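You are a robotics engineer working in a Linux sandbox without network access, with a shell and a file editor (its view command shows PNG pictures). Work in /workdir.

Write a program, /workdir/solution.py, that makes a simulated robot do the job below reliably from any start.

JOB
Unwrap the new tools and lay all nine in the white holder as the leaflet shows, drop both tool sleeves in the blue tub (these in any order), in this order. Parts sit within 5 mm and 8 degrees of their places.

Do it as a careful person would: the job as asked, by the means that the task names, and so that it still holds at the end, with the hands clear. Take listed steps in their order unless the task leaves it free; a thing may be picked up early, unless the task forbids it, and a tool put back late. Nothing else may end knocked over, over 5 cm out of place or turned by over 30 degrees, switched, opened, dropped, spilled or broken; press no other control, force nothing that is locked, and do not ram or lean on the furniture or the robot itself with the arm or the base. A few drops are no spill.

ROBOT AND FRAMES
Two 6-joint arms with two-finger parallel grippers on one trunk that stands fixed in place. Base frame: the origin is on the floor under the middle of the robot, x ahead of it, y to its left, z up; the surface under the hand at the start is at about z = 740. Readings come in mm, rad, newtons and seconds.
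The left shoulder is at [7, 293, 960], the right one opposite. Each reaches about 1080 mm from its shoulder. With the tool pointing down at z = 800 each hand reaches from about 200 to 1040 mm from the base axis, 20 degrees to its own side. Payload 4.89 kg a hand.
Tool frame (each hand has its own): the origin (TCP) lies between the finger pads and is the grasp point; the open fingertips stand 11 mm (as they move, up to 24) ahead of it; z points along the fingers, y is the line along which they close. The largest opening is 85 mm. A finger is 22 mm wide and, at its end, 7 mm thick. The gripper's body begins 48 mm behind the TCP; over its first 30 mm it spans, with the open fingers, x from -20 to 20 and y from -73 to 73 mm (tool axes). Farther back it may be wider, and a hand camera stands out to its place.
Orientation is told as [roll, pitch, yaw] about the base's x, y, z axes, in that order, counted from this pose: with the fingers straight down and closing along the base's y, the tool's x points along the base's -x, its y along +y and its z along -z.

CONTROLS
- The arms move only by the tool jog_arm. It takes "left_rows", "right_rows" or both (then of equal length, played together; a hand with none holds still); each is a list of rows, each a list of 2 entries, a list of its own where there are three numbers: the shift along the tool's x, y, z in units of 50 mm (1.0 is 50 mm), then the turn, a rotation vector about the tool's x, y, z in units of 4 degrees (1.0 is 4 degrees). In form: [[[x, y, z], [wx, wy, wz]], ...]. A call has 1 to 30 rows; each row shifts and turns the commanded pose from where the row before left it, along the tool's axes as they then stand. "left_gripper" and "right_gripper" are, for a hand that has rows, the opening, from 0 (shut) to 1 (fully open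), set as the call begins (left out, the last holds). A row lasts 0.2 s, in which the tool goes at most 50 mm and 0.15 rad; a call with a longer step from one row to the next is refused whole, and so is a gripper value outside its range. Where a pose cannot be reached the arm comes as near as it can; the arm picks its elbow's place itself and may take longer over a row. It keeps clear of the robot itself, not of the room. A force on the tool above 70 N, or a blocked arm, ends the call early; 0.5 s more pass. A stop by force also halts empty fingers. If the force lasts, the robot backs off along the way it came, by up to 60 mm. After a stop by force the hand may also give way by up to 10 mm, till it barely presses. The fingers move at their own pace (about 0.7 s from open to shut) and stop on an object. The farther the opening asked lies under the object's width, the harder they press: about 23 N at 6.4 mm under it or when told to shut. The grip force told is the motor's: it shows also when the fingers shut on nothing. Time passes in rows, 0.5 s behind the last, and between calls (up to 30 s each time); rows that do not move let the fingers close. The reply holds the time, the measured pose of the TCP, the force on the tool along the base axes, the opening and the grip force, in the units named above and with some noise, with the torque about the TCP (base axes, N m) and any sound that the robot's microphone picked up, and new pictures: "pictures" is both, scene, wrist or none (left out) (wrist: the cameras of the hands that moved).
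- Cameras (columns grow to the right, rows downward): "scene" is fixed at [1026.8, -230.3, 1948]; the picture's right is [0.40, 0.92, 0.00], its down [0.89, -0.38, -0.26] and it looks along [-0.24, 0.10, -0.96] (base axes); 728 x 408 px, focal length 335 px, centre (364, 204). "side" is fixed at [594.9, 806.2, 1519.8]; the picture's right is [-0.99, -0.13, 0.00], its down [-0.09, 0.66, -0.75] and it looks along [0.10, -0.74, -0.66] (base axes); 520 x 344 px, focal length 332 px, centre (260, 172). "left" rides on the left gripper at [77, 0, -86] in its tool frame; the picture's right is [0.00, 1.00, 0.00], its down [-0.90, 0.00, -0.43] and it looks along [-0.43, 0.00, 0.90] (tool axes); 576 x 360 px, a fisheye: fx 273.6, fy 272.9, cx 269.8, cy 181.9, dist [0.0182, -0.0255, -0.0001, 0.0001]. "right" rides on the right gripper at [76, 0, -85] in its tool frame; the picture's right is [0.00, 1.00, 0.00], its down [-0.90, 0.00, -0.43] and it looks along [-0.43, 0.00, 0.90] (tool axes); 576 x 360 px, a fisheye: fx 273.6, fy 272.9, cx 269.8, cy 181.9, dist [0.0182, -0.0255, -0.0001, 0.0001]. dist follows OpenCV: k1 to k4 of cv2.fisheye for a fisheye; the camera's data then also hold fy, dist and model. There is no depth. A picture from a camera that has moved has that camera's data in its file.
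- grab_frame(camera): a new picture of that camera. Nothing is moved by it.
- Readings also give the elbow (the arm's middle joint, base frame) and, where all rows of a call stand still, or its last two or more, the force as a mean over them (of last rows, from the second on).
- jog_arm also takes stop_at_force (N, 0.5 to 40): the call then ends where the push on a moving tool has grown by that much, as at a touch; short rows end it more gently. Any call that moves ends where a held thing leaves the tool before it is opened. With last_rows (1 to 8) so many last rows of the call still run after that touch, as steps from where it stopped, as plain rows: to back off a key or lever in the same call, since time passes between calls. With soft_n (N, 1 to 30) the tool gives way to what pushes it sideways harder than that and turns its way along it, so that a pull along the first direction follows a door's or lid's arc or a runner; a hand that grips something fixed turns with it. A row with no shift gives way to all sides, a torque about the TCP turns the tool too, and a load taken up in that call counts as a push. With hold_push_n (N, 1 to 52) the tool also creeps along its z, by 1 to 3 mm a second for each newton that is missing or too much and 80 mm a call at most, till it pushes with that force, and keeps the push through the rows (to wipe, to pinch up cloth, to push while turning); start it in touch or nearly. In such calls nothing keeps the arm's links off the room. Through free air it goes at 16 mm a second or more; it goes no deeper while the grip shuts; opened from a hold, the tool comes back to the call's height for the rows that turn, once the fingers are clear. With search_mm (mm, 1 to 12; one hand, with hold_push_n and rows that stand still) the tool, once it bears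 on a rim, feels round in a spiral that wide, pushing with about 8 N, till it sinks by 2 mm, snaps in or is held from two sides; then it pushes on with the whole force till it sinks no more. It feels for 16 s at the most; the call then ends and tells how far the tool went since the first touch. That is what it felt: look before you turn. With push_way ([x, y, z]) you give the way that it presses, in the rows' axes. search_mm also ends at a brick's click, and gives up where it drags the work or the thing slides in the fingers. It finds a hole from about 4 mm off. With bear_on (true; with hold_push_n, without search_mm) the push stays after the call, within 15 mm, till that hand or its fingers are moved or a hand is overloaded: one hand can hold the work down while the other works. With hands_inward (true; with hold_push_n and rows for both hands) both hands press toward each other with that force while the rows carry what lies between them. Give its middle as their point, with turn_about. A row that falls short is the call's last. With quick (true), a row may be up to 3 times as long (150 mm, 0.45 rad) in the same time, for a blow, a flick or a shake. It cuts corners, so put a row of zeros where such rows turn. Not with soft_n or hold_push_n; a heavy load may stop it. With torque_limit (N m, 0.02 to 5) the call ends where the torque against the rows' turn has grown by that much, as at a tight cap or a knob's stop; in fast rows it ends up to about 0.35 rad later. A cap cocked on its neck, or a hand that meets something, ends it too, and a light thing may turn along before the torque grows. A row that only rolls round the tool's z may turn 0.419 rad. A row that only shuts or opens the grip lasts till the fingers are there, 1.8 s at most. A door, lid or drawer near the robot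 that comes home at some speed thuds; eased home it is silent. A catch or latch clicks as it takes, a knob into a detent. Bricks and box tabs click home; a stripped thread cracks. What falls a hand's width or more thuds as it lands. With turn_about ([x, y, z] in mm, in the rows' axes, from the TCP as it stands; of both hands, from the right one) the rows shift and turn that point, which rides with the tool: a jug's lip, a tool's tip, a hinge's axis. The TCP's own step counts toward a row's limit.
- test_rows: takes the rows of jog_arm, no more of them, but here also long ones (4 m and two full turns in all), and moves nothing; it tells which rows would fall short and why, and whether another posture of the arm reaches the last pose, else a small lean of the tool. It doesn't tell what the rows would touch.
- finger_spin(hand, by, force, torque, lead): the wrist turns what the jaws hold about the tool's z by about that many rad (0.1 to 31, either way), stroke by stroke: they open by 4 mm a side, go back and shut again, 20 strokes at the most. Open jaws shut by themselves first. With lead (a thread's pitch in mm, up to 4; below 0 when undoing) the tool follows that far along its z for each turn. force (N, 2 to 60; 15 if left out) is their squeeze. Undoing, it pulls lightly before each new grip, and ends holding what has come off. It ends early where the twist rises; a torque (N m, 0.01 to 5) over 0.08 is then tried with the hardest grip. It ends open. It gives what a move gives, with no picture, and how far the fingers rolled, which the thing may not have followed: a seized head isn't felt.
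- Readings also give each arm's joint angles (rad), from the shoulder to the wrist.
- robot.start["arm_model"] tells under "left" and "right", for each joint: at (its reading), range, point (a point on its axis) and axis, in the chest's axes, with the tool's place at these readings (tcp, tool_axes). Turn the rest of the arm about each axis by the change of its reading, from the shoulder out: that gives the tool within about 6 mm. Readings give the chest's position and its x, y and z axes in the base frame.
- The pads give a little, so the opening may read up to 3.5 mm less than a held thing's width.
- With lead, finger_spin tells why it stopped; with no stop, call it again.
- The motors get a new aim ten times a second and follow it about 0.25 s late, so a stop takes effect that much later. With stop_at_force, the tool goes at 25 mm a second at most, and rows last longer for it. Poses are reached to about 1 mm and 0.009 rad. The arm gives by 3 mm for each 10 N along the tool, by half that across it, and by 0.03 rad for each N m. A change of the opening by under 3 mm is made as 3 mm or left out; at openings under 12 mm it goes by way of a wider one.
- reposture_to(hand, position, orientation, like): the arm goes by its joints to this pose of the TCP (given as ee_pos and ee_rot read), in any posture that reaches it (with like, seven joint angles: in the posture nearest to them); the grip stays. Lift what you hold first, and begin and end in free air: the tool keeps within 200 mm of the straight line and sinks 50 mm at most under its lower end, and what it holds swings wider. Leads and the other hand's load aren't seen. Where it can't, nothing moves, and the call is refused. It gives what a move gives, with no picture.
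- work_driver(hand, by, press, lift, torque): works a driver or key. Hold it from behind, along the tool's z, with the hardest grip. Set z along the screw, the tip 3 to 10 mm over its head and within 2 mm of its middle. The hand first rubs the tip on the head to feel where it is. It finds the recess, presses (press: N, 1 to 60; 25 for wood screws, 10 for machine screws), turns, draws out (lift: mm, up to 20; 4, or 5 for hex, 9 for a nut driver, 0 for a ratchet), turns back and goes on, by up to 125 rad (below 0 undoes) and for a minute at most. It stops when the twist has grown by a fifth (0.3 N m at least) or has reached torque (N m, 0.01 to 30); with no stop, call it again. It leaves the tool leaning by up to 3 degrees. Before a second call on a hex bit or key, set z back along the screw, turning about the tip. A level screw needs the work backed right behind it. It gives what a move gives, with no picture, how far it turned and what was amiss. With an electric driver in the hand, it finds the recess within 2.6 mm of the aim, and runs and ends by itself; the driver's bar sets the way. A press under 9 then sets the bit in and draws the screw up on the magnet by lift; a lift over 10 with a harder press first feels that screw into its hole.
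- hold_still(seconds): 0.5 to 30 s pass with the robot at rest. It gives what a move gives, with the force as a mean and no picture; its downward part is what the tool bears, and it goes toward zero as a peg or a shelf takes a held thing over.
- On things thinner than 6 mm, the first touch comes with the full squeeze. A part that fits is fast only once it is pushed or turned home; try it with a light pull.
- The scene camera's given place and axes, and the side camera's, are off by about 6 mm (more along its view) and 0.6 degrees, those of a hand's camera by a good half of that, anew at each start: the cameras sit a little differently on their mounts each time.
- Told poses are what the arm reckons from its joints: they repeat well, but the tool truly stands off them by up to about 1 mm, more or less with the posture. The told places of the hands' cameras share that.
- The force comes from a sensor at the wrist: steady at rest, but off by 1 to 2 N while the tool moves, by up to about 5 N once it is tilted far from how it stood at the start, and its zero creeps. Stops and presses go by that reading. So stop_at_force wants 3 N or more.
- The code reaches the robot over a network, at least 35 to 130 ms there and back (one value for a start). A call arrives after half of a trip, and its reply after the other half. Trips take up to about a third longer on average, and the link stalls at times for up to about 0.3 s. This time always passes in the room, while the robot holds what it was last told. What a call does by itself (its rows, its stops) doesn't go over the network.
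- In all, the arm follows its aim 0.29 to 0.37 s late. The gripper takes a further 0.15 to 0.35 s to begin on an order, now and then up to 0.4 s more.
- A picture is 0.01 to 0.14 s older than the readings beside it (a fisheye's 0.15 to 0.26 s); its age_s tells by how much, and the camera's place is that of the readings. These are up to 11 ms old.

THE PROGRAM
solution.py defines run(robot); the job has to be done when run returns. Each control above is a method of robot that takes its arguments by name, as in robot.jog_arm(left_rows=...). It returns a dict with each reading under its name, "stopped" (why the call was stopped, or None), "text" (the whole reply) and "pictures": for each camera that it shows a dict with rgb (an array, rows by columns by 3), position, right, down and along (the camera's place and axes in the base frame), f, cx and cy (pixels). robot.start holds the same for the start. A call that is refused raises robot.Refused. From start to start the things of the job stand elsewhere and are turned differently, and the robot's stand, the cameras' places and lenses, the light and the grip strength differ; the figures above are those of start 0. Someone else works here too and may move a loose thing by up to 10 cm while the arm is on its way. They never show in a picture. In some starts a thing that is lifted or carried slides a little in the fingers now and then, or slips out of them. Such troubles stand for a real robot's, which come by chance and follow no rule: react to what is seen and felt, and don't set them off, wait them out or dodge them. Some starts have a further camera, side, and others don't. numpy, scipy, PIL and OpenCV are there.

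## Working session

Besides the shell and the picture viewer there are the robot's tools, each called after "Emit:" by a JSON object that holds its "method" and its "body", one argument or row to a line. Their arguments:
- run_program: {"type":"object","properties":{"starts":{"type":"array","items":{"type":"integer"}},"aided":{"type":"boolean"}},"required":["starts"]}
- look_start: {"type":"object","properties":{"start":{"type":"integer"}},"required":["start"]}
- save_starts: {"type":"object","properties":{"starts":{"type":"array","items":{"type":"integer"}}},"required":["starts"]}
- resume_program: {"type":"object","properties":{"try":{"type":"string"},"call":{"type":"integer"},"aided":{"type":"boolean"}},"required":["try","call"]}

Start 0 reads:
t: 0.0
left_ee_pos: [555.8, 65.7, 1086.4]
left_ee_rot: [0.0, 0.0, -0.003]
left_ft_force: [0.0, 0.0, 0.0]
left_moment: [0.0, 0.0, 0.0]
left_width: 85.3
left_finger_force: 0.1
left_joint angles: [0.4, 0.25, 0.0, 1.431, 1.681, 1.571, 0.396]
left_elbow: [154.0, 372.9, 1372.0]
right_ee_pos: [594.0, -463.0, 1086.2]
right_ee_rot: [0.002, -0.002, 0.0]
right_ft_force: [0.0, 0.0, 0.0]
right_moment: [0.0, 0.0, 0.0]
right_width: 85.3
right_finger_force: 0.1
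right_joint angles: [-0.335, 0.07, 0.0, 1.642, 1.716, 1.569, -0.333]
right_elbow: [90.9, -423.0, 1384.2]
chest position: [-0.0, 0.0, 960.0]
chest axes: [[1.0, 0.0004, 0.0], [-0.0004, 1.0, 0.0], [0.0, 0.0, 1.0]]
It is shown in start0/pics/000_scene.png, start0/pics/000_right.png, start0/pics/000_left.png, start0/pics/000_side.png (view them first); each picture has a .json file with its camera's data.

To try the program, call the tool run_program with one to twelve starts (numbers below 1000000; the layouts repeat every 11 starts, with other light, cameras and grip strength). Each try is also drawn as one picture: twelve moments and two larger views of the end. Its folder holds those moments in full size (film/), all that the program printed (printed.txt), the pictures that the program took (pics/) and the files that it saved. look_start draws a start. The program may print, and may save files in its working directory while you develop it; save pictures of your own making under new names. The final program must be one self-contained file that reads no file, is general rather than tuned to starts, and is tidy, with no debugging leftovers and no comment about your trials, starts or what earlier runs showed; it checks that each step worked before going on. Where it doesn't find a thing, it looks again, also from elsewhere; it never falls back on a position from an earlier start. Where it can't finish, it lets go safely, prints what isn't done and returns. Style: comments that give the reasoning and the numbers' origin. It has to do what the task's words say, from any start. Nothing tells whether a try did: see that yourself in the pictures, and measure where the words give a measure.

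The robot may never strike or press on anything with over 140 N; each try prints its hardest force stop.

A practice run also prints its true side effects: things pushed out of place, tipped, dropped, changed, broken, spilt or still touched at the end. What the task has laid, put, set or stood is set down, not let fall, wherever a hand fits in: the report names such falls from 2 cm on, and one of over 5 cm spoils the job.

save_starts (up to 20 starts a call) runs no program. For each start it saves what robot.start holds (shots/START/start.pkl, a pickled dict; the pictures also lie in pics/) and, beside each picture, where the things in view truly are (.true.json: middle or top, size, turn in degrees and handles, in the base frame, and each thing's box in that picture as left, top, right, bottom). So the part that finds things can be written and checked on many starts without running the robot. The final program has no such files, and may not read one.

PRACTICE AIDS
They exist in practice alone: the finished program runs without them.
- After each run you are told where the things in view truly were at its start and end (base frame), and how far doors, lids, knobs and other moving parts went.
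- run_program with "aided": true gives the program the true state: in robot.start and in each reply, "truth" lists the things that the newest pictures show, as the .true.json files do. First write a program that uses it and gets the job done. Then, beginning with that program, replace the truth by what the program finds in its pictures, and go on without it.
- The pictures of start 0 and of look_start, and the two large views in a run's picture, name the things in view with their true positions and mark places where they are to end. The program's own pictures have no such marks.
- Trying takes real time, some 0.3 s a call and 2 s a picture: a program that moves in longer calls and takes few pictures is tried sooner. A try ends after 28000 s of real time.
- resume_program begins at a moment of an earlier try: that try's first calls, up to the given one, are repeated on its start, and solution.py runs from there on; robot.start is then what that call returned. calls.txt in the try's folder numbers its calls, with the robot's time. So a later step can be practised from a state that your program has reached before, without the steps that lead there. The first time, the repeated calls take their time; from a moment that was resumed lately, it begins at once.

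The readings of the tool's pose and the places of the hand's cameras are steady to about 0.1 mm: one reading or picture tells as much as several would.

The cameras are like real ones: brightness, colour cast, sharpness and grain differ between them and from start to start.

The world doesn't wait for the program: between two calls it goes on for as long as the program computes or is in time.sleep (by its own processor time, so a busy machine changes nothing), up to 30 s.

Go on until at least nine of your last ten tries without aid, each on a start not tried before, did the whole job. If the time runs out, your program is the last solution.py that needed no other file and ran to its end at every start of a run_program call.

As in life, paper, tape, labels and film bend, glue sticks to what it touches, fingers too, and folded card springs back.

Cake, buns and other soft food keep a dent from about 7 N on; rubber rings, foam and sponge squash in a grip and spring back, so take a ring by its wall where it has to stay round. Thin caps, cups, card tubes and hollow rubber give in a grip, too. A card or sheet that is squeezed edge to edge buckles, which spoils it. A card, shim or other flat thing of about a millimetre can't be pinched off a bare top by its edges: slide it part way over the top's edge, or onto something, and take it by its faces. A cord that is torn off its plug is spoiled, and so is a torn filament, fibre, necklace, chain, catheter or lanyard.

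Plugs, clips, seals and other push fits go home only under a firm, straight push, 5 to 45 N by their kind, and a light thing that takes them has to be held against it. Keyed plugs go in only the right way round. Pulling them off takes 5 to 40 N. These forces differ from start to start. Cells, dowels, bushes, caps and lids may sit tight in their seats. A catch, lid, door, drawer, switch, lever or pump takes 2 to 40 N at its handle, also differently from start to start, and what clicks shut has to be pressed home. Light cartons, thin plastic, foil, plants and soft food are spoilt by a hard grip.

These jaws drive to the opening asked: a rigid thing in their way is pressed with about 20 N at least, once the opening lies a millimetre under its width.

```bash
cd /workdir; ls -laR . | head -50; cat start0/pics/*.json; nproc; free -g; python3 -c "import cv2, scipy, numpy, sys; print(cv2.__version__, scipy.__version__, numpy.__version__, sys.version)"
```

```text
.:
total 16
drwxr-xr-x  4 agent agent 4096 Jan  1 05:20 .
drwxr-xr-x 22 root  root  4096 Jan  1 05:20 ..
drwxr-xr-x  2 agent agent 4096 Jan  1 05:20 pics
drwxr-xr-x  3 agent agent 4096 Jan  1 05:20 start0

./pics:
total 8
drwxr-xr-x 2 agent agent 4096 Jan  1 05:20 .
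drwxr-xr-x 4 agent agent 4096 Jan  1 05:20 ..

./start0:
total 12
drwxr-xr-x 3 agent agent 4096 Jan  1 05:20 .
drwxr-xr-x 4 agent agent 4096 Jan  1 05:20 ..
drwxr-xr-x 2 agent agent 4096 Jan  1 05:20 pics

./start0/pics:
total 1292
drwxr-xr-x 2 agent agent   4096 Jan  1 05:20 .
drwxr-xr-x 3 agent agent   4096 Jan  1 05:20 ..
-rw-r--r-- 1 agent agent    271 Jan  1  1970 000_left.json
-rw-r--r-- 1 agent agent 267766 Jan  1  1970 000_left.png
-rw-r--r-- 1 agent agent    269 Jan  1  1970 000_right.json
-rw-r--r-- 1 agent agent 338666 Jan  1  1970 000_right.png
-rw-r--r-- 1 agent agent    193 Jan  1  1970 000_scene.json
-rw-r--r-- 1 agent agent 423670 Jan  1  1970 000_scene.png
-rw-r--r-- 1 agent agent    196 Jan  1  1970 000_side.json
-rw-r--r-- 1 agent agent 260125 Jan  1  1970 000_side.png
{"position": [479.0, 66.8, 1172.5], "right": [0.0017, 1.0, -0.0006], "down": [0.9031, -0.0013, 0.4295], "along": [0.4295, -0.0012, -0.9031], "f": 273.6, "cx": 269.8, "cy": 181.9, "fy": 272.9, "dist": [0.0182, -0.0255, -0.0001, 0.0001], "model": "fisheye", "age_s": 0.211}{"position": [518.4, -464.4, 1170.9], "right": [-0.0009, 1.0, 0.0001], "down": [0.9019, 0.0008, 0.432], "along": [0.432, 0.0005, -0.9019], "f": 273.6, "cx": 269.8, "cy": 181.9, "fy": 272.9, "dist": [0.0182, -0.0255, -0.0001, 0.0001], "model": "fisheye", "age_s": 0.208}{"position": [1026.8, -230.3, 1948.0], "right": [0.3963, 0.9181, 0.0], "down": [0.886, -0.3824, -0.2622], "along": [-0.2408, 0.1039, -0.965], "f": 335.2, "cx": 364.0, "cy": 204.0, "age_s": 0.1}{"position": [594.9, 806.2, 1519.8], "right": [-0.9914, -0.1312, 0.0], "down": [-0.0871, 0.6583, -0.7477], "along": [0.0981, -0.7412, -0.664], "f": 332.2, "cx": 260.0, "cy": 172.0, "age_s": 0.092}2
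               total        used        free      shared  buff/cache   available
Mem:               3           0           3           0           0           3
Swap:              0           0           0
4.12.0 1.16.1 2.3.5 3.13.15 (main, Aug  5 2026, 12:25:43) [GCC 15.3.0]
```

View /workdir/start0/pics/000_scene.png

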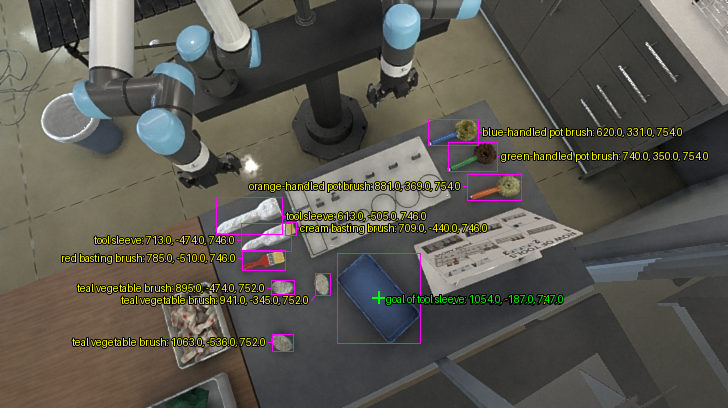

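View /workdir/start0/pics/000_right.png

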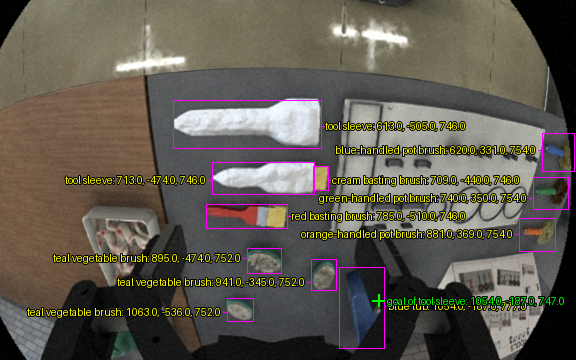

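View /workdir/start0/pics/000_left.png

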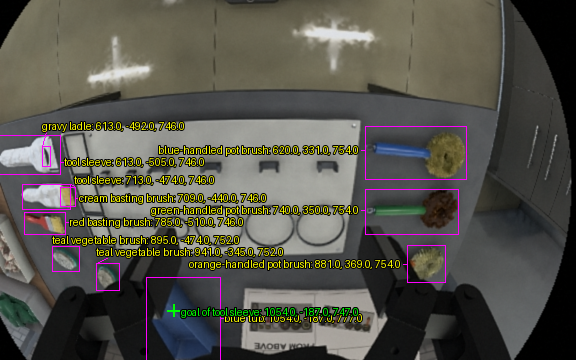

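View /workdir/start0/pics/000_side.png

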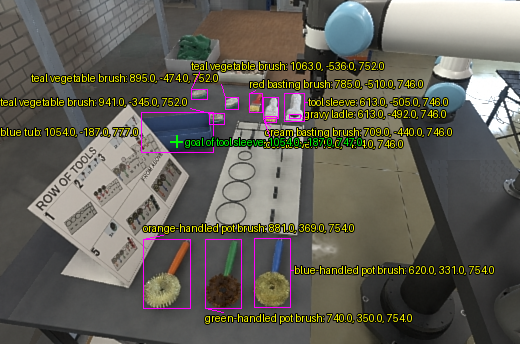

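Emit:
{"method": "save_starts", "body": {
  "starts": [0,1,2,3,4,5,6,7,8,9,10,11,12,13,14,15,16,17,18,19]
}}

```text
shots/0: start.pkl, pics/000_scene.true.json, pics/000_right.true.json, pics/000_left.true.json, pics/000_side.true.json
shots/1: start.pkl, pics/000_scene.true.json, pics/000_right.true.json, pics/000_left.true.json, pics/000_side.true.json
shots/2: start.pkl, pics/000_scene.true.json, pics/000_right.true.json, pics/000_left.true.json, pics/000_side.true.json
shots/3: start.pkl, pics/000_scene.true.json, pics/000_right.true.json, pics/000_left.true.json, pics/000_side.true.json
shots/4: start.pkl, pics/000_scene.true.json, pics/000_right.true.json, pics/000_left.true.json, pics/000_side.true.json
shots/5: start.pkl, pics/000_scene.true.json, pics/000_right.true.json, pics/000_left.true.json, pics/000_side.true.json
shots/6: start.pkl, pics/000_scene.true.json, pics/000_right.true.json, pics/000_left.true.json, pics/000_side.true.json
shots/7: start.pkl, pics/000_scene.true.json, pics/000_right.true.json, pics/000_left.true.json, pics/000_side.true.json
shots/8: start.pkl, pics/000_scene.true.json, pics/000_right.true.json, pics/000_left.true.json, pics/000_side.true.json
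shots/9: start.pkl, pics/000_scene.true.json, pics/000_right.true.json, pics/000_left.true.json, pics/000_side.true.json
shots/10: start.pkl, pics/000_scene.true.json, pics/000_right.true.json, pics/000_left.true.json, pics/000_side.true.json
shots/11: start.pkl, pics/000_scene.true.json, pics/000_right.true.json, pics/000_left.true.json, pics/000_side.true.json
shots/12: start.pkl, pics/000_scene.true.json, pics/000_right.true.json, pics/000_left.true.json, pics/000_side.true.json
shots/13: start.pkl, pics/000_scene.true.json, pics/000_right.true.json, pics/000_left.true.json, pics/000_side.true.json
shots/14: start.pkl, pics/000_scene.true.json, pics/000_right.true.json, pics/000_left.true.json, pics/000_side.true.json
shots/15: start.pkl, pics/000_scene.true.json, pics/000_right.true.json, pics/000_left.true.json, pics/000_side.true.json
shots/16: start.pkl, pics/000_scene.true.json, pics/000_right.true.json, pics/000_left.true.json, pics/000_side.true.json
shots/17: start.pkl, pics/000_scene.true.json, pics/000_right.true.json, pics/000_left.true.json, pics/000_side.true.json
shots/18: start.pkl, pics/000_scene.true.json, pics/000_right.true.json, pics/000_left.true.json, pics/000_side.true.json
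shots/19: start.pkl, pics/000_scene.true.json, pics/000_right.true.json, pics/000_left.true.json, pics/000_side.true.json
```

Emit:
{"method": "look_start", "body": {
  "start": 1
}}

```text
t: 0.0
left_ee_pos: [575.9, 244.8, 1134.5]
left_ee_rot: [0.0, 0.0, 0.0]
left_ft_force: [0.0, 0.0, 0.0]
left_moment: [0.0, 0.0, 0.0]
left_width: 85.3
left_finger_force: 0.1
left_joint angles: [0.079, 0.086, 0.0, 1.503, 1.588, 1.571, 0.08]
left_elbow: [96.0, 410.0, 1383.0]
right_ee_pos: [588.5, -316.5, 1049.5]
right_ee_rot: [0.0, 0.0, 0.0]
right_ft_force: [0.0, 0.0, 0.0]
right_moment: [0.0, 0.0, 0.0]
right_width: 85.3
right_finger_force: 0.1
right_joint angles: [-0.058, 0.094, 0.0, 1.712, 1.806, 1.571, -0.059]
right_elbow: [101.0, -414.9, 1383.0]
chest position: [0.1, 0.0, 960.2]
chest axes: [[1.0, 0.0004, 0.0], [-0.0004, 1.0, 0.0], [0.0, 0.0, 1.0]]
pictures: runs/002_start1/pics/000_scene.png, runs/002_start1/pics/000_right.png, runs/002_start1/pics/000_left.png, runs/002_start1/pics/000_side.png
```

```bash
cd /workdir; ls . shots/0 shots/0/pics runs/*; cat shots/0/pics/000_scene.true.json; echo; python3 -c "
import pickle
d=pickle.load(open('shots/0/start.pkl','rb'))
for k,v in d.items():
    if k=='pictures':
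        for c,p in v.items(): print(c,{a:(b if a!='rgb' else b.shape) for a,b in p.items()})
    else: print(k,repr(v))
"
```

```text
.:
pics
runs
shots
start0

runs/002_start1:
pics

shots/0:
pics
start.pkl

shots/0/pics:
000_left.json
000_left.png
000_left.true.json
000_right.json
000_right.png
000_right.true.json
000_scene.json
000_scene.png
000_scene.true.json
000_side.json
000_side.png
000_side.true.json
{"time_s": 0.0, "things": [{"name": "blue-handled pot brush", "centre": [620.0, 331.0, 754.0], "size": [205.0, 80.0, 33.0], "yaw": 87.0, "tilt": 4, "foot_top_z": [732.0, 777.0], "box": [428, 119, 478, 145]}, {"name": "green-handled pot brush", "centre": [740.0, 350.0, 754.0], "size": [205.0, 80.0, 33.0], "yaw": 90.0, "tilt": 4, "foot_top_z": [732.0, 777.0], "box": [448, 142, 497, 171]}, {"name": "orange-handled pot brush", "centre": [881.0, 369.0, 754.0], "size": [205.0, 80.0, 33.0], "yaw": 84.0, "tilt": 4, "foot_top_z": [732.0, 777.0], "box": [467, 174, 521, 200]}, {"name": "gravy ladle", "centre": [613.0, -492.0, 746.0], "size": [208.0, 55.0, 40.0], "yaw": 90.0, "tilt": 13, "foot_top_z": [703.0, 789.0]}, {"name": "cream basting brush", "centre": [709.0, -440.0, 746.0], "size": [147.0, 43.0, 12.0], "yaw": 89.0, "tilt": 0, "foot_top_z": [740.0, 752.0], "box": [285, 222, 296, 235]}, {"name": "red basting brush", "centre": [785.0, -510.0, 746.0], "size": [147.0, 43.0, 12.0], "yaw": 84.0, "tilt": 0, "foot_top_z": [740.0, 752.0], "box": [242, 250, 285, 270]}, {"name": "teal vegetable brush", "centre": [941.0, -345.0, 752.0], "size": [77.0, 48.0, 24.0], "yaw": 175.0, "tilt": 0, "foot_top_z": [740.0, 764.0], "box": [315, 273, 330, 295]}, {"name": "teal vegetable brush", "centre": [895.0, -474.0, 752.0], "size": [77.0, 48.0, 24.0], "yaw": -117.0, "tilt": 0, "foot_top_z":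 [740.0, 764.0], "box": [271, 280, 294, 294]}, {"name": "teal vegetable brush", "centre": [1063.0, -536.0, 752.0], "size": [77.0, 48.0, 24.0], "yaw": 40.0, "tilt": 0, "foot_top_z": [740.0, 764.0], "box": [272, 334, 293, 351]}, {"name": "tool sleeve", "centre": [613.0, -505.0, 746.0], "corners": [[574.0, -388.0, 740.0], [606.0, -626.0, 742.0], [620.0, -626.0, 742.0], [653.0, -388.0, 740.0]], "top_z": 772.0, "box": [216, 197, 282, 234]}, {"name": "blue tub", "centre": [1054.0, -187.0, 777.0], "size": [270.0, 140.0, 75.0], "yaw": -163.0, "tilt": 0, "foot_top_z": [740.0, 815.0], "box": [337, 253, 420, 343]}, {"name": "tool sleeve", "centre": [713.0, -474.0, 746.0], "corners": [[684.0, -388.0, 740.0], [711.0, -566.0, 742.0], [715.0, -566.0, 742.0], [743.0, -388.0, 740.0]], "top_z": 757.0, "box": [241, 223, 291, 251]}]}
stopped None
text 't: 0.0\nleft_ee_pos: [555.8, 65.7, 1086.4]\nleft_ee_rot: [0.0, 0.0, -0.003]\nleft_ft_force: [0.0, 0.0, 0.0]\nleft_moment: [0.0, 0.0, 0.0]\nleft_width: 85.3\nleft_finger_force: 0.1\nleft_joint angles: [0.4, 0.25, 0.0, 1.431, 1.681, 1.571, 0.396]\nleft_elbow: [154.0, 372.9, 1372.0]\nright_ee_pos: [594.0, -463.0, 1086.2]\nright_ee_rot: [0.002, -0.002, 0.0]\nright_ft_force: [0.0, 0.0, 0.0]\nright_moment: [0.0, 0.0, 0.0]\nright_width: 85.3\nright_finger_force: 0.1\nright_joint angles: [-0.335, 0.07, 0.0, 1.642, 1.716, 1.569, -0.333]\nright_elbow: [90.9, -423.0, 1384.2]\nchest position: [-0.0, 0.0, 960.0]\nchest axes: [[1.0, 0.0004, 0.0], [-0.0004, 1.0, 0.0], [0.0, 0.0, 1.0]]'
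t 0.0
left_ee_pos [555.8, 65.7, 1086.4]
left_ee_rot [0.0, 0.0, -0.003]
left_ft_force [0.0, 0.0, 0.0]
left_moment [0.0, 0.0, 0.0]
left_width 85.3
left_finger_force 0.1
left_joint angles [0.4, 0.25, 0.0, 1.431, 1.681, 1.571, 0.396]
left_elbow [154.0, 372.9, 1372.0]
right_ee_pos [594.0, -463.0, 1086.2]
right_ee_rot [0.002, -0.002, 0.0]
right_ft_force [0.0, 0.0, 0.0]
right_moment [0.0, 0.0, 0.0]
right_width 85.3
right_finger_force 0.1
right_joint angles [-0.335, 0.07, 0.0, 1.642, 1.716, 1.569, -0.333]
right_elbow [90.9, -423.0, 1384.2]
chest position [-0.0, 0.0, 960.0]
chest axes [[1.0, 0.0004, 0.0], [-0.0004, 1.0, 0.0], [0.0, 0.0, 1.0]]
scene {'position': array([1026.8, -230.3, 1948. ]), 'right': array([0.3963, 0.9181, 0.    ]), 'down': array([ 0.886 , -0.3824, -0.2622]), 'along': array([-0.2408,  0.1039, -0.965 ]), 'f': 335.2, 'cx': 364.0, 'cy': 204.0, 'age_s': 0.1, 'rgb': (408, 728, 3)}
right {'position': array([ 518.4, -464.4, 1170.9]), 'right': array([-9.e-04,  1.e+00,  1.e-04]), 'down': array([9.019e-01, 8.000e-04, 4.320e-01]), 'along': array([ 4.320e-01,  5.000e-04, -9.019e-01]), 'f': 273.6, 'cx': 269.8, 'cy': 181.9, 'fy': 272.9, 'dist': array([ 0.0182, -0.0255, -0.0001,  0.0001]), 'model': 'fisheye', 'age_s': 0.208, 'rgb': (360, 576, 3)}
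left {'position': array([ 479. ,   66.8, 1172.5]), 'right': array([ 1.7e-03,  1.0e+00, -6.0e-04]), 'down': array([ 0.9031, -0.0013,  0.4295]), 'along': array([ 0.4295, -0.0012, -0.9031]), 'f': 273.6, 'cx': 269.8, 'cy': 181.9, 'fy': 272.9, 'dist': array([ 0.0182, -0.0255, -0.0001,  0.0001]), 'model': 'fisheye', 'age_s': 0.211, 'rgb': (360, 576, 3)}
side {'position': array([ 594.9,  806.2, 1519.8]), 'right': array([-0.9914, -0.1312,  0.    ]), 'down': array([-0.0871,  0.6583, -0.7477]), 'along': array([ 0.0981, -0.7412, -0.664 ]), 'f': 332.2, 'cx': 260.0, 'cy': 172.0, 'age_s': 0.092, 'rgb': (344, 520, 3)}
arm_model {'left': {'at': [0.39916, 0.25011, 0.0, 1.43134, 1.68093, 1.57062, 0.39602], 'range': [[-2.96706, 2.96706], [-1.65806, 1.95477], [0.0, 0.0], [0.03491, 2.86234], [-1.15192, 4.76475], [-2.96706, 2.96706], [-3.05433, 3.05433]], 'point': [[60.0, 420.0, 0.0], [6.4, 292.8, 0.0], [6.4, 292.8, 0.0], [154.2, 372.7, 411.8], [513.2, 221.3, 368.5], [463.8, 104.3, 368.5], [555.9, 65.4, 268.4]], 'axis': [[0.0, 0.0, -1.0], [0.3886, 0.9214, 0.0], [0.0, 0.0, 0.0], [0.3886, 0.9214, 0.0], [-0.3886, -0.9214, 0.0], [0.9214, -0.3886, -0.0005], [0.0005, -0.0001, 1.0]], 'slides': [False, False, False, False, False, False, False], 'tcp': [555.9, 65.4, 126.4], 'tool_axes': [[-1.0, 0.0031, 0.0005], [0.0031, 1.0, 0.0], [-0.0005, 0.0001, -1.0]]}, 'right': {'at': [-0.33458, 0.07051, 0.0, 1.64323, 1.71548, 1.56905, -0.33423], 'range': [[-2.96706, 2.96706], [-1.65806, 1.95477], [0.0, 0.0], [0.03491, 2.86234], [-1.15192, 4.76475], [-2.96706, 2.96706], [-3.05433, 3.05433]], 'point': [[60.0, -420.0, 0.0], [105.3, -289.7, 0.0], [105.3, -289.7, 0.0], [90.6, -423.2, 423.9], [457.1, -550.6, 368.1], [498.8, -430.7, 368.1], [593.5, -463.4, 268.3]], 'axis': [[0.0, 0.0, 1.0], [0.3284, 0.9446, 0.0], [0.0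, 0.0, 0.0], [0.3284, 0.9446, 0.0], [-0.3284, -0.9446, 0.0], [-0.9446, 0.3284, -0.0018], [0.0023, 0.0011, -1.0]], 'slides': [False, False, False, False, False, False, False], 'tcp': [593.8, -463.2, 126.2], 'tool_axes': [[-1.0, 0.0004, -0.0023], [0.0004, 1.0, 0.0011], [0.0023, 0.0011, -1.0]]}}
```

```bash
cd /workdir; mkdir -p tmp; cat > tmp/mont.py <<'E'
import pickle,sys,numpy as np,cv2
def load(s): return pickle.load(open(f'/workdir/shots/{s}/start.pkl','rb'))
if __name__=='__main__':
    ims=[]
    for s in range(12):
        d=load(s); im=d['pictures']['scene']['rgb'][...,::-1].copy()
        cv2.putText(im,str(s),(5,25),0,0.9,(0,0,255),2)
        ims.append(im); print(s,{k:v['rgb'].shape for k,v in d['pictures'].items()}, d['pictures']['scene']['position'], d['pictures']['scene']['f'], d['chest position'])
    for k in range(2):
        g=np.vstack([np.hstack(ims[k*6+i*2:k*6+i*2+2]) for i in range(3)])
        cv2.imwrite(f'tmp/m{k}.png',g)
E
python3 tmp/mont.py
```

```text
0 {'scene': (408, 728, 3), 'right': (360, 576, 3), 'left': (360, 576, 3), 'side': (344, 520, 3)} [1026.8 -230.3 1948. ] 335.2 [-0.0, 0.0, 960.0]
1 {'scene': (408, 728, 3), 'right': (360, 576, 3), 'left': (360, 576, 3), 'side': (344, 520, 3)} [ 778.1  124.2 2010. ] 323.2 [0.1, 0.0, 960.2]
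2 {'scene': (408, 728, 3), 'right': (360, 576, 3), 'left': (360, 576, 3), 'side': (344, 520, 3)} [ 423.5  289.8 1915. ] 312.8 [0.1, -0.0, 960.0]
3 {'scene': (408, 728, 3), 'right': (360, 576, 3), 'left': (360, 576, 3), 'side': (344, 520, 3)} [ 847.1   87.  2042. ] 500.3 [0.1, -0.0, 960.0]
4 {'scene': (408, 728, 3), 'right': (360, 576, 3), 'left': (360, 576, 3), 'side': (344, 520, 3)} [ 419.5  192.8 1933.8] 363.1 [0.1, 0.1, 959.9]
5 {'scene': (408, 728, 3), 'right': (360, 576, 3), 'left': (360, 576, 3), 'side': (344, 520, 3)} [ 908.8    5.6 1998.8] 376.4 [-0.0, 0.2, 959.9]
6 {'scene': (408, 728, 3), 'right': (360, 576, 3), 'left': (360, 576, 3), 'side': (344, 520, 3)} [ 533.6   97.7 1973.3] 304.6 [-0.0, 0.0, 959.9]
7 {'scene': (408, 728, 3), 'right': (360, 576, 3), 'left': (360, 576, 3), 'side': (344, 520, 3)} [ 528.8  178.2 1924.3] 381.4 [-0.2, 0.1, 960.0]
8 {'scene': (408, 728, 3), 'right': (360, 576, 3), 'left': (360, 576, 3), 'side': (344, 520, 3)} [ 967.8   68.4 1997.8] 408.4 [-0.0, -0.1, 960.0]
9 {'scene': (408, 728, 3), 'right': (360, 576, 3), 'left': (360, 576, 3), 'side': (344, 520, 3)} [ 354.   -40.5 1917.6] 453.2 [0.0, -0.0, 960.0]
10 {'scene': (408, 728, 3), 'right': (360, 576, 3), 'left': (360, 576, 3), 'side': (344, 520, 3)} [ 393.2  170.5 1963.8] 383.2 [0.1, -0.0, 960.1]
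11 {'scene': (408, 728, 3), 'right': (360, 576, 3), 'left': (360, 576, 3), 'side': (344, 520, 3)} [ 495.5  171.1 1911.5] 281.5 [-0.0, 0.0, 960.1]
```

View /workdir/tmp/m0.png

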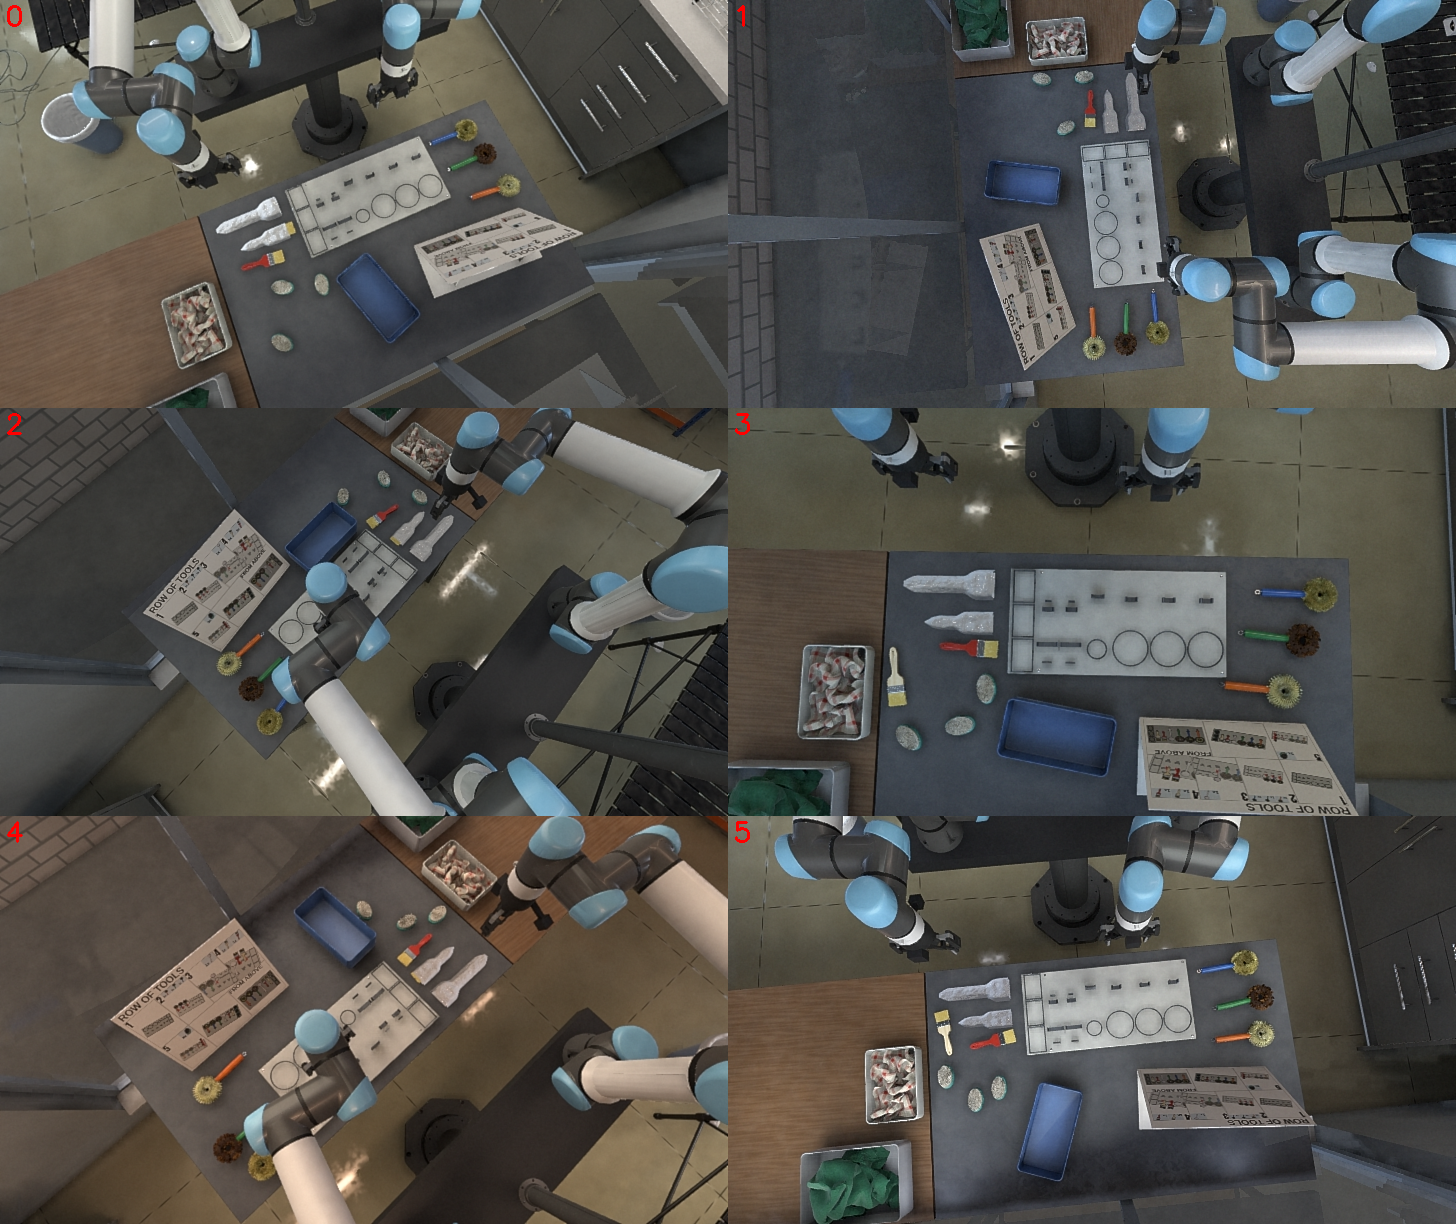

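View /workdir/tmp/m1.png

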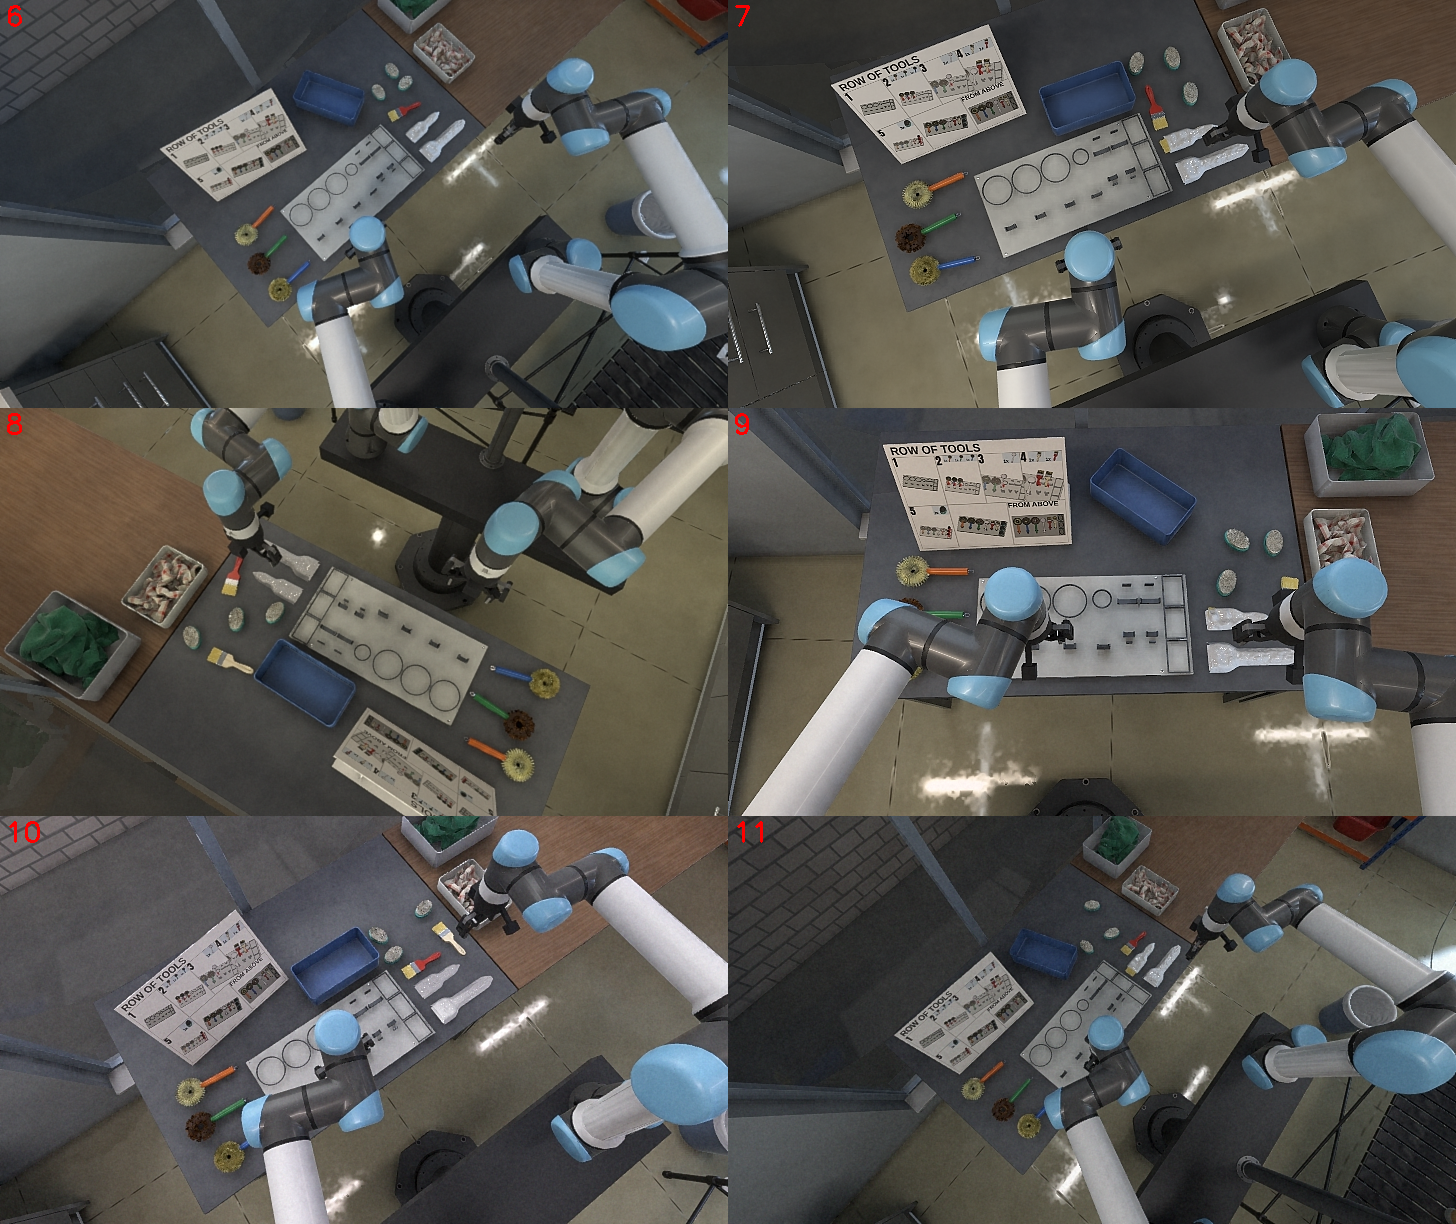

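```bash
cd /workdir; python3 - <<'E'
import json,glob
for s in range(20):
    T={}
    for f in glob.glob(f'shots/{s}/pics/*.true.json'):
        for t in json.load(open(f))['things']:
            T[(t['name'],tuple(t['centre']))]=t
    print('==',s)
    for k in sorted(T):
        t=dict(T[k]); t.pop('box',None)
        if s<12 or 'sleeve' in k[0] or 'ladle' in k[0] or 'cream' in k[0]:
            print('  ',t.pop('name')[:14],[int(v) for v in t.pop('centre')],t.get('yaw'),t.get('tilt'), [[int(a) for a in c] for c in t['corners']] if 'corners' in t else '', t.get('top_z',''))
E
```

```text
== 0
   blue tub [1054, -187, 777] -163.0 0  
   blue-handled p [620, 331, 754] 87.0 4  
   cream basting  [709, -440, 746] 89.0 0  
   gravy ladle [613, -492, 746] 90.0 13  
   green-handled  [740, 350, 754] 90.0 4  
   orange-handled [881, 369, 754] 84.0 4  
   red basting br [785, -510, 746] 84.0 0  
   teal vegetable [895, -474, 752] -117.0 0  
   teal vegetable [941, -345, 752] 175.0 0  
   teal vegetable [1063, -536, 752] 40.0 0  
   tool sleeve [613, -505, 746] None None [[574, -388, 740], [606, -626, 742], [620, -626, 742], [653, -388, 740]] 772.0
   tool sleeve [713, -474, 746] None None [[684, -388, 740], [711, -566, 742], [715, -566, 742], [743, -388, 740]] 757.0
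== 1
   blue tub [1020, -62, 777] -12.0 0  
   blue-handled p [567, 490, 754] 89.0 4  
   gravy ladle [563, -342, 746] 90.0 13  
   green-handled  [683, 519, 754] 82.0 4  
   orange-handled [810, 521, 754] 87.0 4  
   red basting br [738, -344, 746] 84.0 0  
   teal vegetable [749, -470, 752] -178.0 0  
   teal vegetable [841, -271, 752] 25.0 0  
   teal vegetable [920, -478, 752] 164.0 0  
   tool sleeve [563, -355, 746] None None [[523, -238, 740], [556, -476, 742], [570, -476, 742], [603, -238, 740]] 772.0
   tool sleeve [663, -324, 745] None None [[634, -238, 740], [661, -416, 742], [665, -416, 742], [693, -238, 740]] 757.0
== 2
   blue tub [931, -37, 777] -90.0 0  
   blue-handled p [611, 526, 754] 98.0 4  
   cream basting  [712, -302, 746] 86.0 0  
   gravy ladle [613, -343, 746] 90.0 13  
   green-handled  [729, 491, 754] 89.0 4  
   orange-handled [853, 483, 754] 86.0 4  
   red basting br [828, -292, 746] 77.0 0  
   teal vegetable [767, -450, 752] 169.0 0  
   teal vegetable [936, -418, 752] -29.0 0  
   teal vegetable [1008, -242, 752] -53.0 0  
   tool sleeve [613, -355, 746] None None [[573, -238, 740], [606, -476, 742], [620, -476, 742], [653, -238, 740]] 772.0
   tool sleeve [713, -325, 745] None None [[683, -238, 740], [711, -416, 742], [715, -416, 742], [743, -238, 740]] 757.0
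== 3
   blue tub [1039, -9, 777] -100.0 0  
   blue-handled p [673, 591, 754] 88.0 4  
   cream basting  [902, -433, 746] 8.0 0  
   green-handled  [786, 546, 754] 84.0 4  
   orange-handled [917, 496, 754] 85.0 4  
   red basting br [827, -249, 746] 87.0 0  
   teal vegetable [930, -197, 752] -174.0 0  
   teal vegetable [1024, -260, 752] 102.0 0  
   teal vegetable [1056, -389, 752] -134.0 0  
   tool sleeve [663, -305, 746] None None [[623, -188, 740], [656, -426, 742], [670, -426, 742], [703, -188, 740]] 772.0
   tool sleeve [763, -275, 745] None None [[733, -188, 740], [761, -366, 742], [765, -366, 742], [793, -188, 740]] 757.0
== 4
   blue tub [936, -146, 777] -176.0 0  
   blue-handled p [505, 470, 754] 88.0 4  
   cream basting  [615, -307, 746] 85.0 0  
   gravy ladle [513, -342, 746] 90.0 13  
   green-handled  [617, 519, 754] 89.0 4  
   orange-handled [807, 458, 754] 95.0 4  
   red basting br [698, -314, 746] 91.0 0  
   teal vegetable [738, -458, 752] -88.0 0  
   teal vegetable [791, -356, 752] 78.0 0  
   teal vegetable [929, -277, 752] 167.0 0  
   tool sleeve [513, -355, 746] None None [[473, -238, 740], [506, -476, 742], [520, -476, 742], [553, -238, 740]] 772.0
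   tool sleeve [613, -325, 745] None None [[584, -238, 740], [611, -416, 742], [615, -416, 742], [643, -238, 741]] 757.0
== 5
   blue tub [1081, -132, 777] 160.0 0  
   blue-handled p [609, 498, 754] 94.0 4  
   cream basting  [744, -458, 746] -170.0 0  
   gravy ladle [613, -342, 746] 90.0 13  
   green-handled  [734, 533, 754] 98.0 4  
   orange-handled [849, 514, 754] 92.0 4  
   red basting br [785, -307, 746] 100.0 0  
   teal vegetable [885, -462, 752] -179.0 0  
   teal vegetable [937, -293, 752] -7.0 0  
   teal vegetable [968, -370, 752] 175.0 0  
   tool sleeve [613, -355, 746] None None [[573, -238, 740], [606, -476, 742], [620, -476, 742], [653, -238, 740]] 772.0
   tool sleeve [713, -324, 745] None None [[683, -238, 740], [711, -416, 742], [715, -416, 742], [743, -238, 740]] 757.0
== 6
   blue tub [1112, -251, 777] -154.0 0  
   blue-handled p [653, 348, 754] 91.0 4  
   gravy ladle [663, -492, 746] 90.0 13  
   green-handled  [788, 346, 754] 96.0 4  
   orange-handled [913, 312, 754] 97.0 4  
   red basting br [867, -469, 746] 73.0 0  
   teal vegetable [957, -554, 752] 96.0 0  
   teal vegetable [1004, -437, 752] 172.0 0  
   teal vegetable [1041, -552, 752] 174.0 0  
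   tool sleeve [663, -505, 746] None None [[624, -388, 740], [656, -626, 742], [670, -626, 742], [703, -388, 740]] 772.0
   tool sleeve [763, -482, 745] None None [[734, -395, 740], [762, -573, 742], [766, -573, 742], [793, -395, 740]] 757.0
== 7
   blue tub [982, -2, 777] -91.0 0  
   blue-handled p [662, 581, 754] 82.0 4  
   cream basting  [765, -245, 746] 94.0 0  
   gravy ladle [663, -293, 746] 90.0 13  
   green-handled  [784, 591, 754] 96.0 4  
   orange-handled [901, 530, 754] 94.0 4  
   red basting br [894, -198, 746] 176.0 0  
   teal vegetable [890, -321, 752] -16.0 0  
   teal vegetable [1021, -314, 752] 174.0 0  
   teal vegetable [1046, -199, 752] -36.0 0  
   tool sleeve [663, -305, 746] None None [[623, -188, 740], [656, -426, 742], [670, -426, 742], [703, -188, 740]] 772.0
   tool sleeve [762, -275, 746] None None [[757, -366, 742], [761, -366, 742], [793, -189, 741], [734, -187, 742]] 758.0
== 8
   blue tub [890, -165, 777] -93.0 0  
   blue-handled p [557, 397, 754] 101.0 4  
   cream basting  [946, -402, 746] -84.0 0  
   gravy ladle [563, -443, 746] 90.0 13  
   green-handled  [687, 375, 754] 83.0 4  
   orange-handled [799, 414, 754] 92.0 4  
   red basting br [694, -563, 746] 16.0 0  
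   tea towel [841, -718, 760] None None [[740, -644, 745], [732, -789, 764], [954, -793, 769], [954, -644, 745]] 796.0
   teal vegetable [746, -372, 752] 176.0 0  
   teal vegetable [824, -467, 752] 26.0 0  
   teal vegetable [940, -554, 752] 54.0 0  
   tool sleeve [563, -455, 746] None None [[523, -338, 740], [556, -576, 742], [570, -576, 742], [603, -338, 740]] 772.0
   tool sleeve [663, -425, 745] None None [[633, -338, 740], [661, -516, 742], [665, -516, 742], [693, -338, 740]] 757.0
== 9
   blue tub [1012, -184, 777] 51.0 0  
   blue-handled p [555, 376, 754] 86.0 4  
   cream basting  [667, -422, 746] 84.0 0  
   gravy ladle [563, -442, 746] 90.0 13  
   green-handled  [690, 386, 754] 89.0 4  
   orange-handled [811, 381, 754] 90.0 4  
   red basting br [702, -564, 746] -11.0 0  
   teal vegetable [764, -403, 752] 160.0 0  
   teal vegetable [878, -544, 752] 171.0 0  
   teal vegetable [888, -445, 752] -134.0 0  
   tool sleeve [563, -455, 746] None None [[523, -338, 740], [556, -576, 742], [570, -576, 742], [603, -338, 740]] 772.0
   tool sleeve [665, -427, 746] None None [[636, -342, 746], [662, -517, 743], [666, -517, 743], [689, -343, 743]] 763.0
== 10
   blue tub [890, -55, 777] -90.0 0  
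   blue-handled p [572, 485, 754] 92.0 4  
   cream basting  [753, -447, 746] 3.0 0  
   gravy ladle [563, -342, 746] 90.0 13  
   green-handled  [693, 513, 754] 87.0 4  
   orange-handled [803, 491, 754] 85.0 4  
   red basting br [738, -313, 746] 86.0 0  
   tea towel [842, -618, 760] None None [[741, -544, 745], [732, -689, 764], [954, -693, 769], [954, -544, 745]] 796.0
   teal vegetable [822, -247, 752] -82.0 0  
   teal vegetable [905, -444, 752] 102.0 0  
   teal vegetable [913, -248, 752] -164.0 0  
   tool sleeve [563, -355, 746] None None [[523, -238, 740], [556, -476, 742], [570, -476, 742], [603, -238, 740]] 772.0
   tool sleeve [663, -324, 745] None None [[633, -238, 740], [661, -416, 742], [665, -416, 742], [693, -238, 740]] 757.0
   white towel tu [843, -620, 765] -90.0 0  
== 11
   blue tub [1054, -187, 777] -163.0 0  
   blue-handled p [620, 331, 754] 87.0 4  
   cream basting  [709, -440, 746] 89.0 0  
   gravy ladle [613, -492, 746] 90.0 13  
   green-handled  [740, 350, 754] 90.0 4  
   orange-handled [881, 369, 754] 84.0 4  
   red basting br [785, -510, 746] 84.0 0  
   teal vegetable [895, -474, 752] -117.0 0  
   teal vegetable [941, -345, 752] 175.0 0  
   teal vegetable [1063, -536, 752] 40.0 0  
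   tool sleeve [613, -505, 746] None None [[574, -388, 740], [606, -626, 742], [620, -626, 742], [653, -388, 740]] 772.0
   tool sleeve [713, -474, 746] None None [[684, -388, 740], [711, -566, 742], [715, -566, 742], [743, -388, 740]] 757.0
== 12
   gravy ladle [563, -343, 746] 90.0 13  
   tool sleeve [563, -355, 746] None None [[523, -238, 740], [556, -476, 742], [570, -476, 742], [603, -238, 740]] 772.0
   tool sleeve [663, -325, 745] None None [[633, -238, 740], [661, -416, 742], [665, -416, 742], [693, -238, 740]] 757.0
== 13
   cream basting  [712, -301, 746] 86.0 0  
   gravy ladle [613, -342, 746] 90.0 13  
   tool sleeve [613, -355, 746] None None [[573, -238, 740], [606, -476, 742], [620, -476, 742], [653, -238, 740]] 772.0
   tool sleeve [713, -324, 745] None None [[684, -238, 740], [711, -416, 742], [715, -416, 742], [743, -238, 740]] 757.0
== 14
   cream basting  [902, -433, 746] 8.0 0  
   gravy ladle [663, -293, 746] 90.0 13  
   tool sleeve [663, -305, 746] None None [[623, -188, 740], [656, -426, 742], [670, -426, 742], [703, -188, 740]] 772.0
   tool sleeve [763, -275, 745] None None [[733, -188, 740], [761, -366, 742], [765, -366, 742], [793, -188, 740]] 757.0
== 15
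   cream basting  [615, -307, 746] 85.0 0  
   gravy ladle [513, -343, 746] 90.0 13  
   tool sleeve [513, -355, 746] None None [[473, -238, 740], [506, -476, 742], [520, -476, 742], [553, -238, 740]] 772.0
   tool sleeve [613, -325, 745] None None [[583, -238, 740], [611, -416, 742], [615, -416, 742], [643, -238, 741]] 757.0
== 16
   cream basting  [744, -458, 746] -170.0 0  
   gravy ladle [613, -342, 746] 90.0 13  
   tool sleeve [613, -355, 746] None None [[573, -238, 740], [606, -476, 742], [620, -476, 742], [653, -238, 740]] 772.0
   tool sleeve [713, -324, 745] None None [[683, -238, 740], [711, -416, 742], [715, -416, 742], [743, -238, 740]] 757.0
== 17
   gravy ladle [663, -493, 746] 90.0 13  
   tool sleeve [663, -505, 746] None None [[623, -388, 740], [656, -626, 742], [670, -626, 742], [703, -388, 740]] 772.0
   tool sleeve [763, -482, 745] None None [[733, -396, 740], [762, -573, 742], [765, -573, 742], [793, -395, 740]] 757.0
== 18
   cream basting  [765, -245, 746] 94.0 0  
   gravy ladle [663, -293, 746] 90.0 13  
   tool sleeve [663, -305, 746] None None [[623, -188, 740], [656, -426, 742], [670, -426, 742], [703, -188, 740]] 772.0
   tool sleeve [762, -275, 746] None None [[757, -366, 742], [761, -366, 742], [793, -189, 741], [734, -187, 742]] 758.0
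== 19
   cream basting  [946, -401, 746] -84.0 0  
   gravy ladle [563, -442, 746] 90.0 13  
   tool sleeve [563, -455, 746] None None [[523, -338, 740], [556, -576, 742], [570, -576, 742], [603, -338, 740]] 772.0
   tool sleeve [663, -424, 745] None None [[634, -338, 740], [661, -516, 742], [665, -516, 742], [693, -338, 740]] 757.0
```

```bash
cd /workdir; python3 - <<'E'
import sys; sys.path.insert(0,'tmp')
from mont import *
ims=[]
for s in [0,1,2,3,4,5,6,7,8,9,10,11]:
    d=load(s); im=d['pictures']['right']['rgb'][...,::-1].copy()
    cv2.putText(im,str(s),(5,25),0,0.9,(0,0,255),2); ims.append(im)
g=np.vstack([np.hstack(ims[i*3:i*3+3]) for i in range(4)])
cv2.imwrite('tmp/a.png',g)
d=load(9); im=d['pictures']['scene']['rgb'][...,::-1]
cv2.imwrite('tmp/b.png',cv2.resize(im[20:290,130:600],None,fx=3,fy=3,interpolation=cv2.INTER_CUBIC))
E
```

```text
(no output)
```

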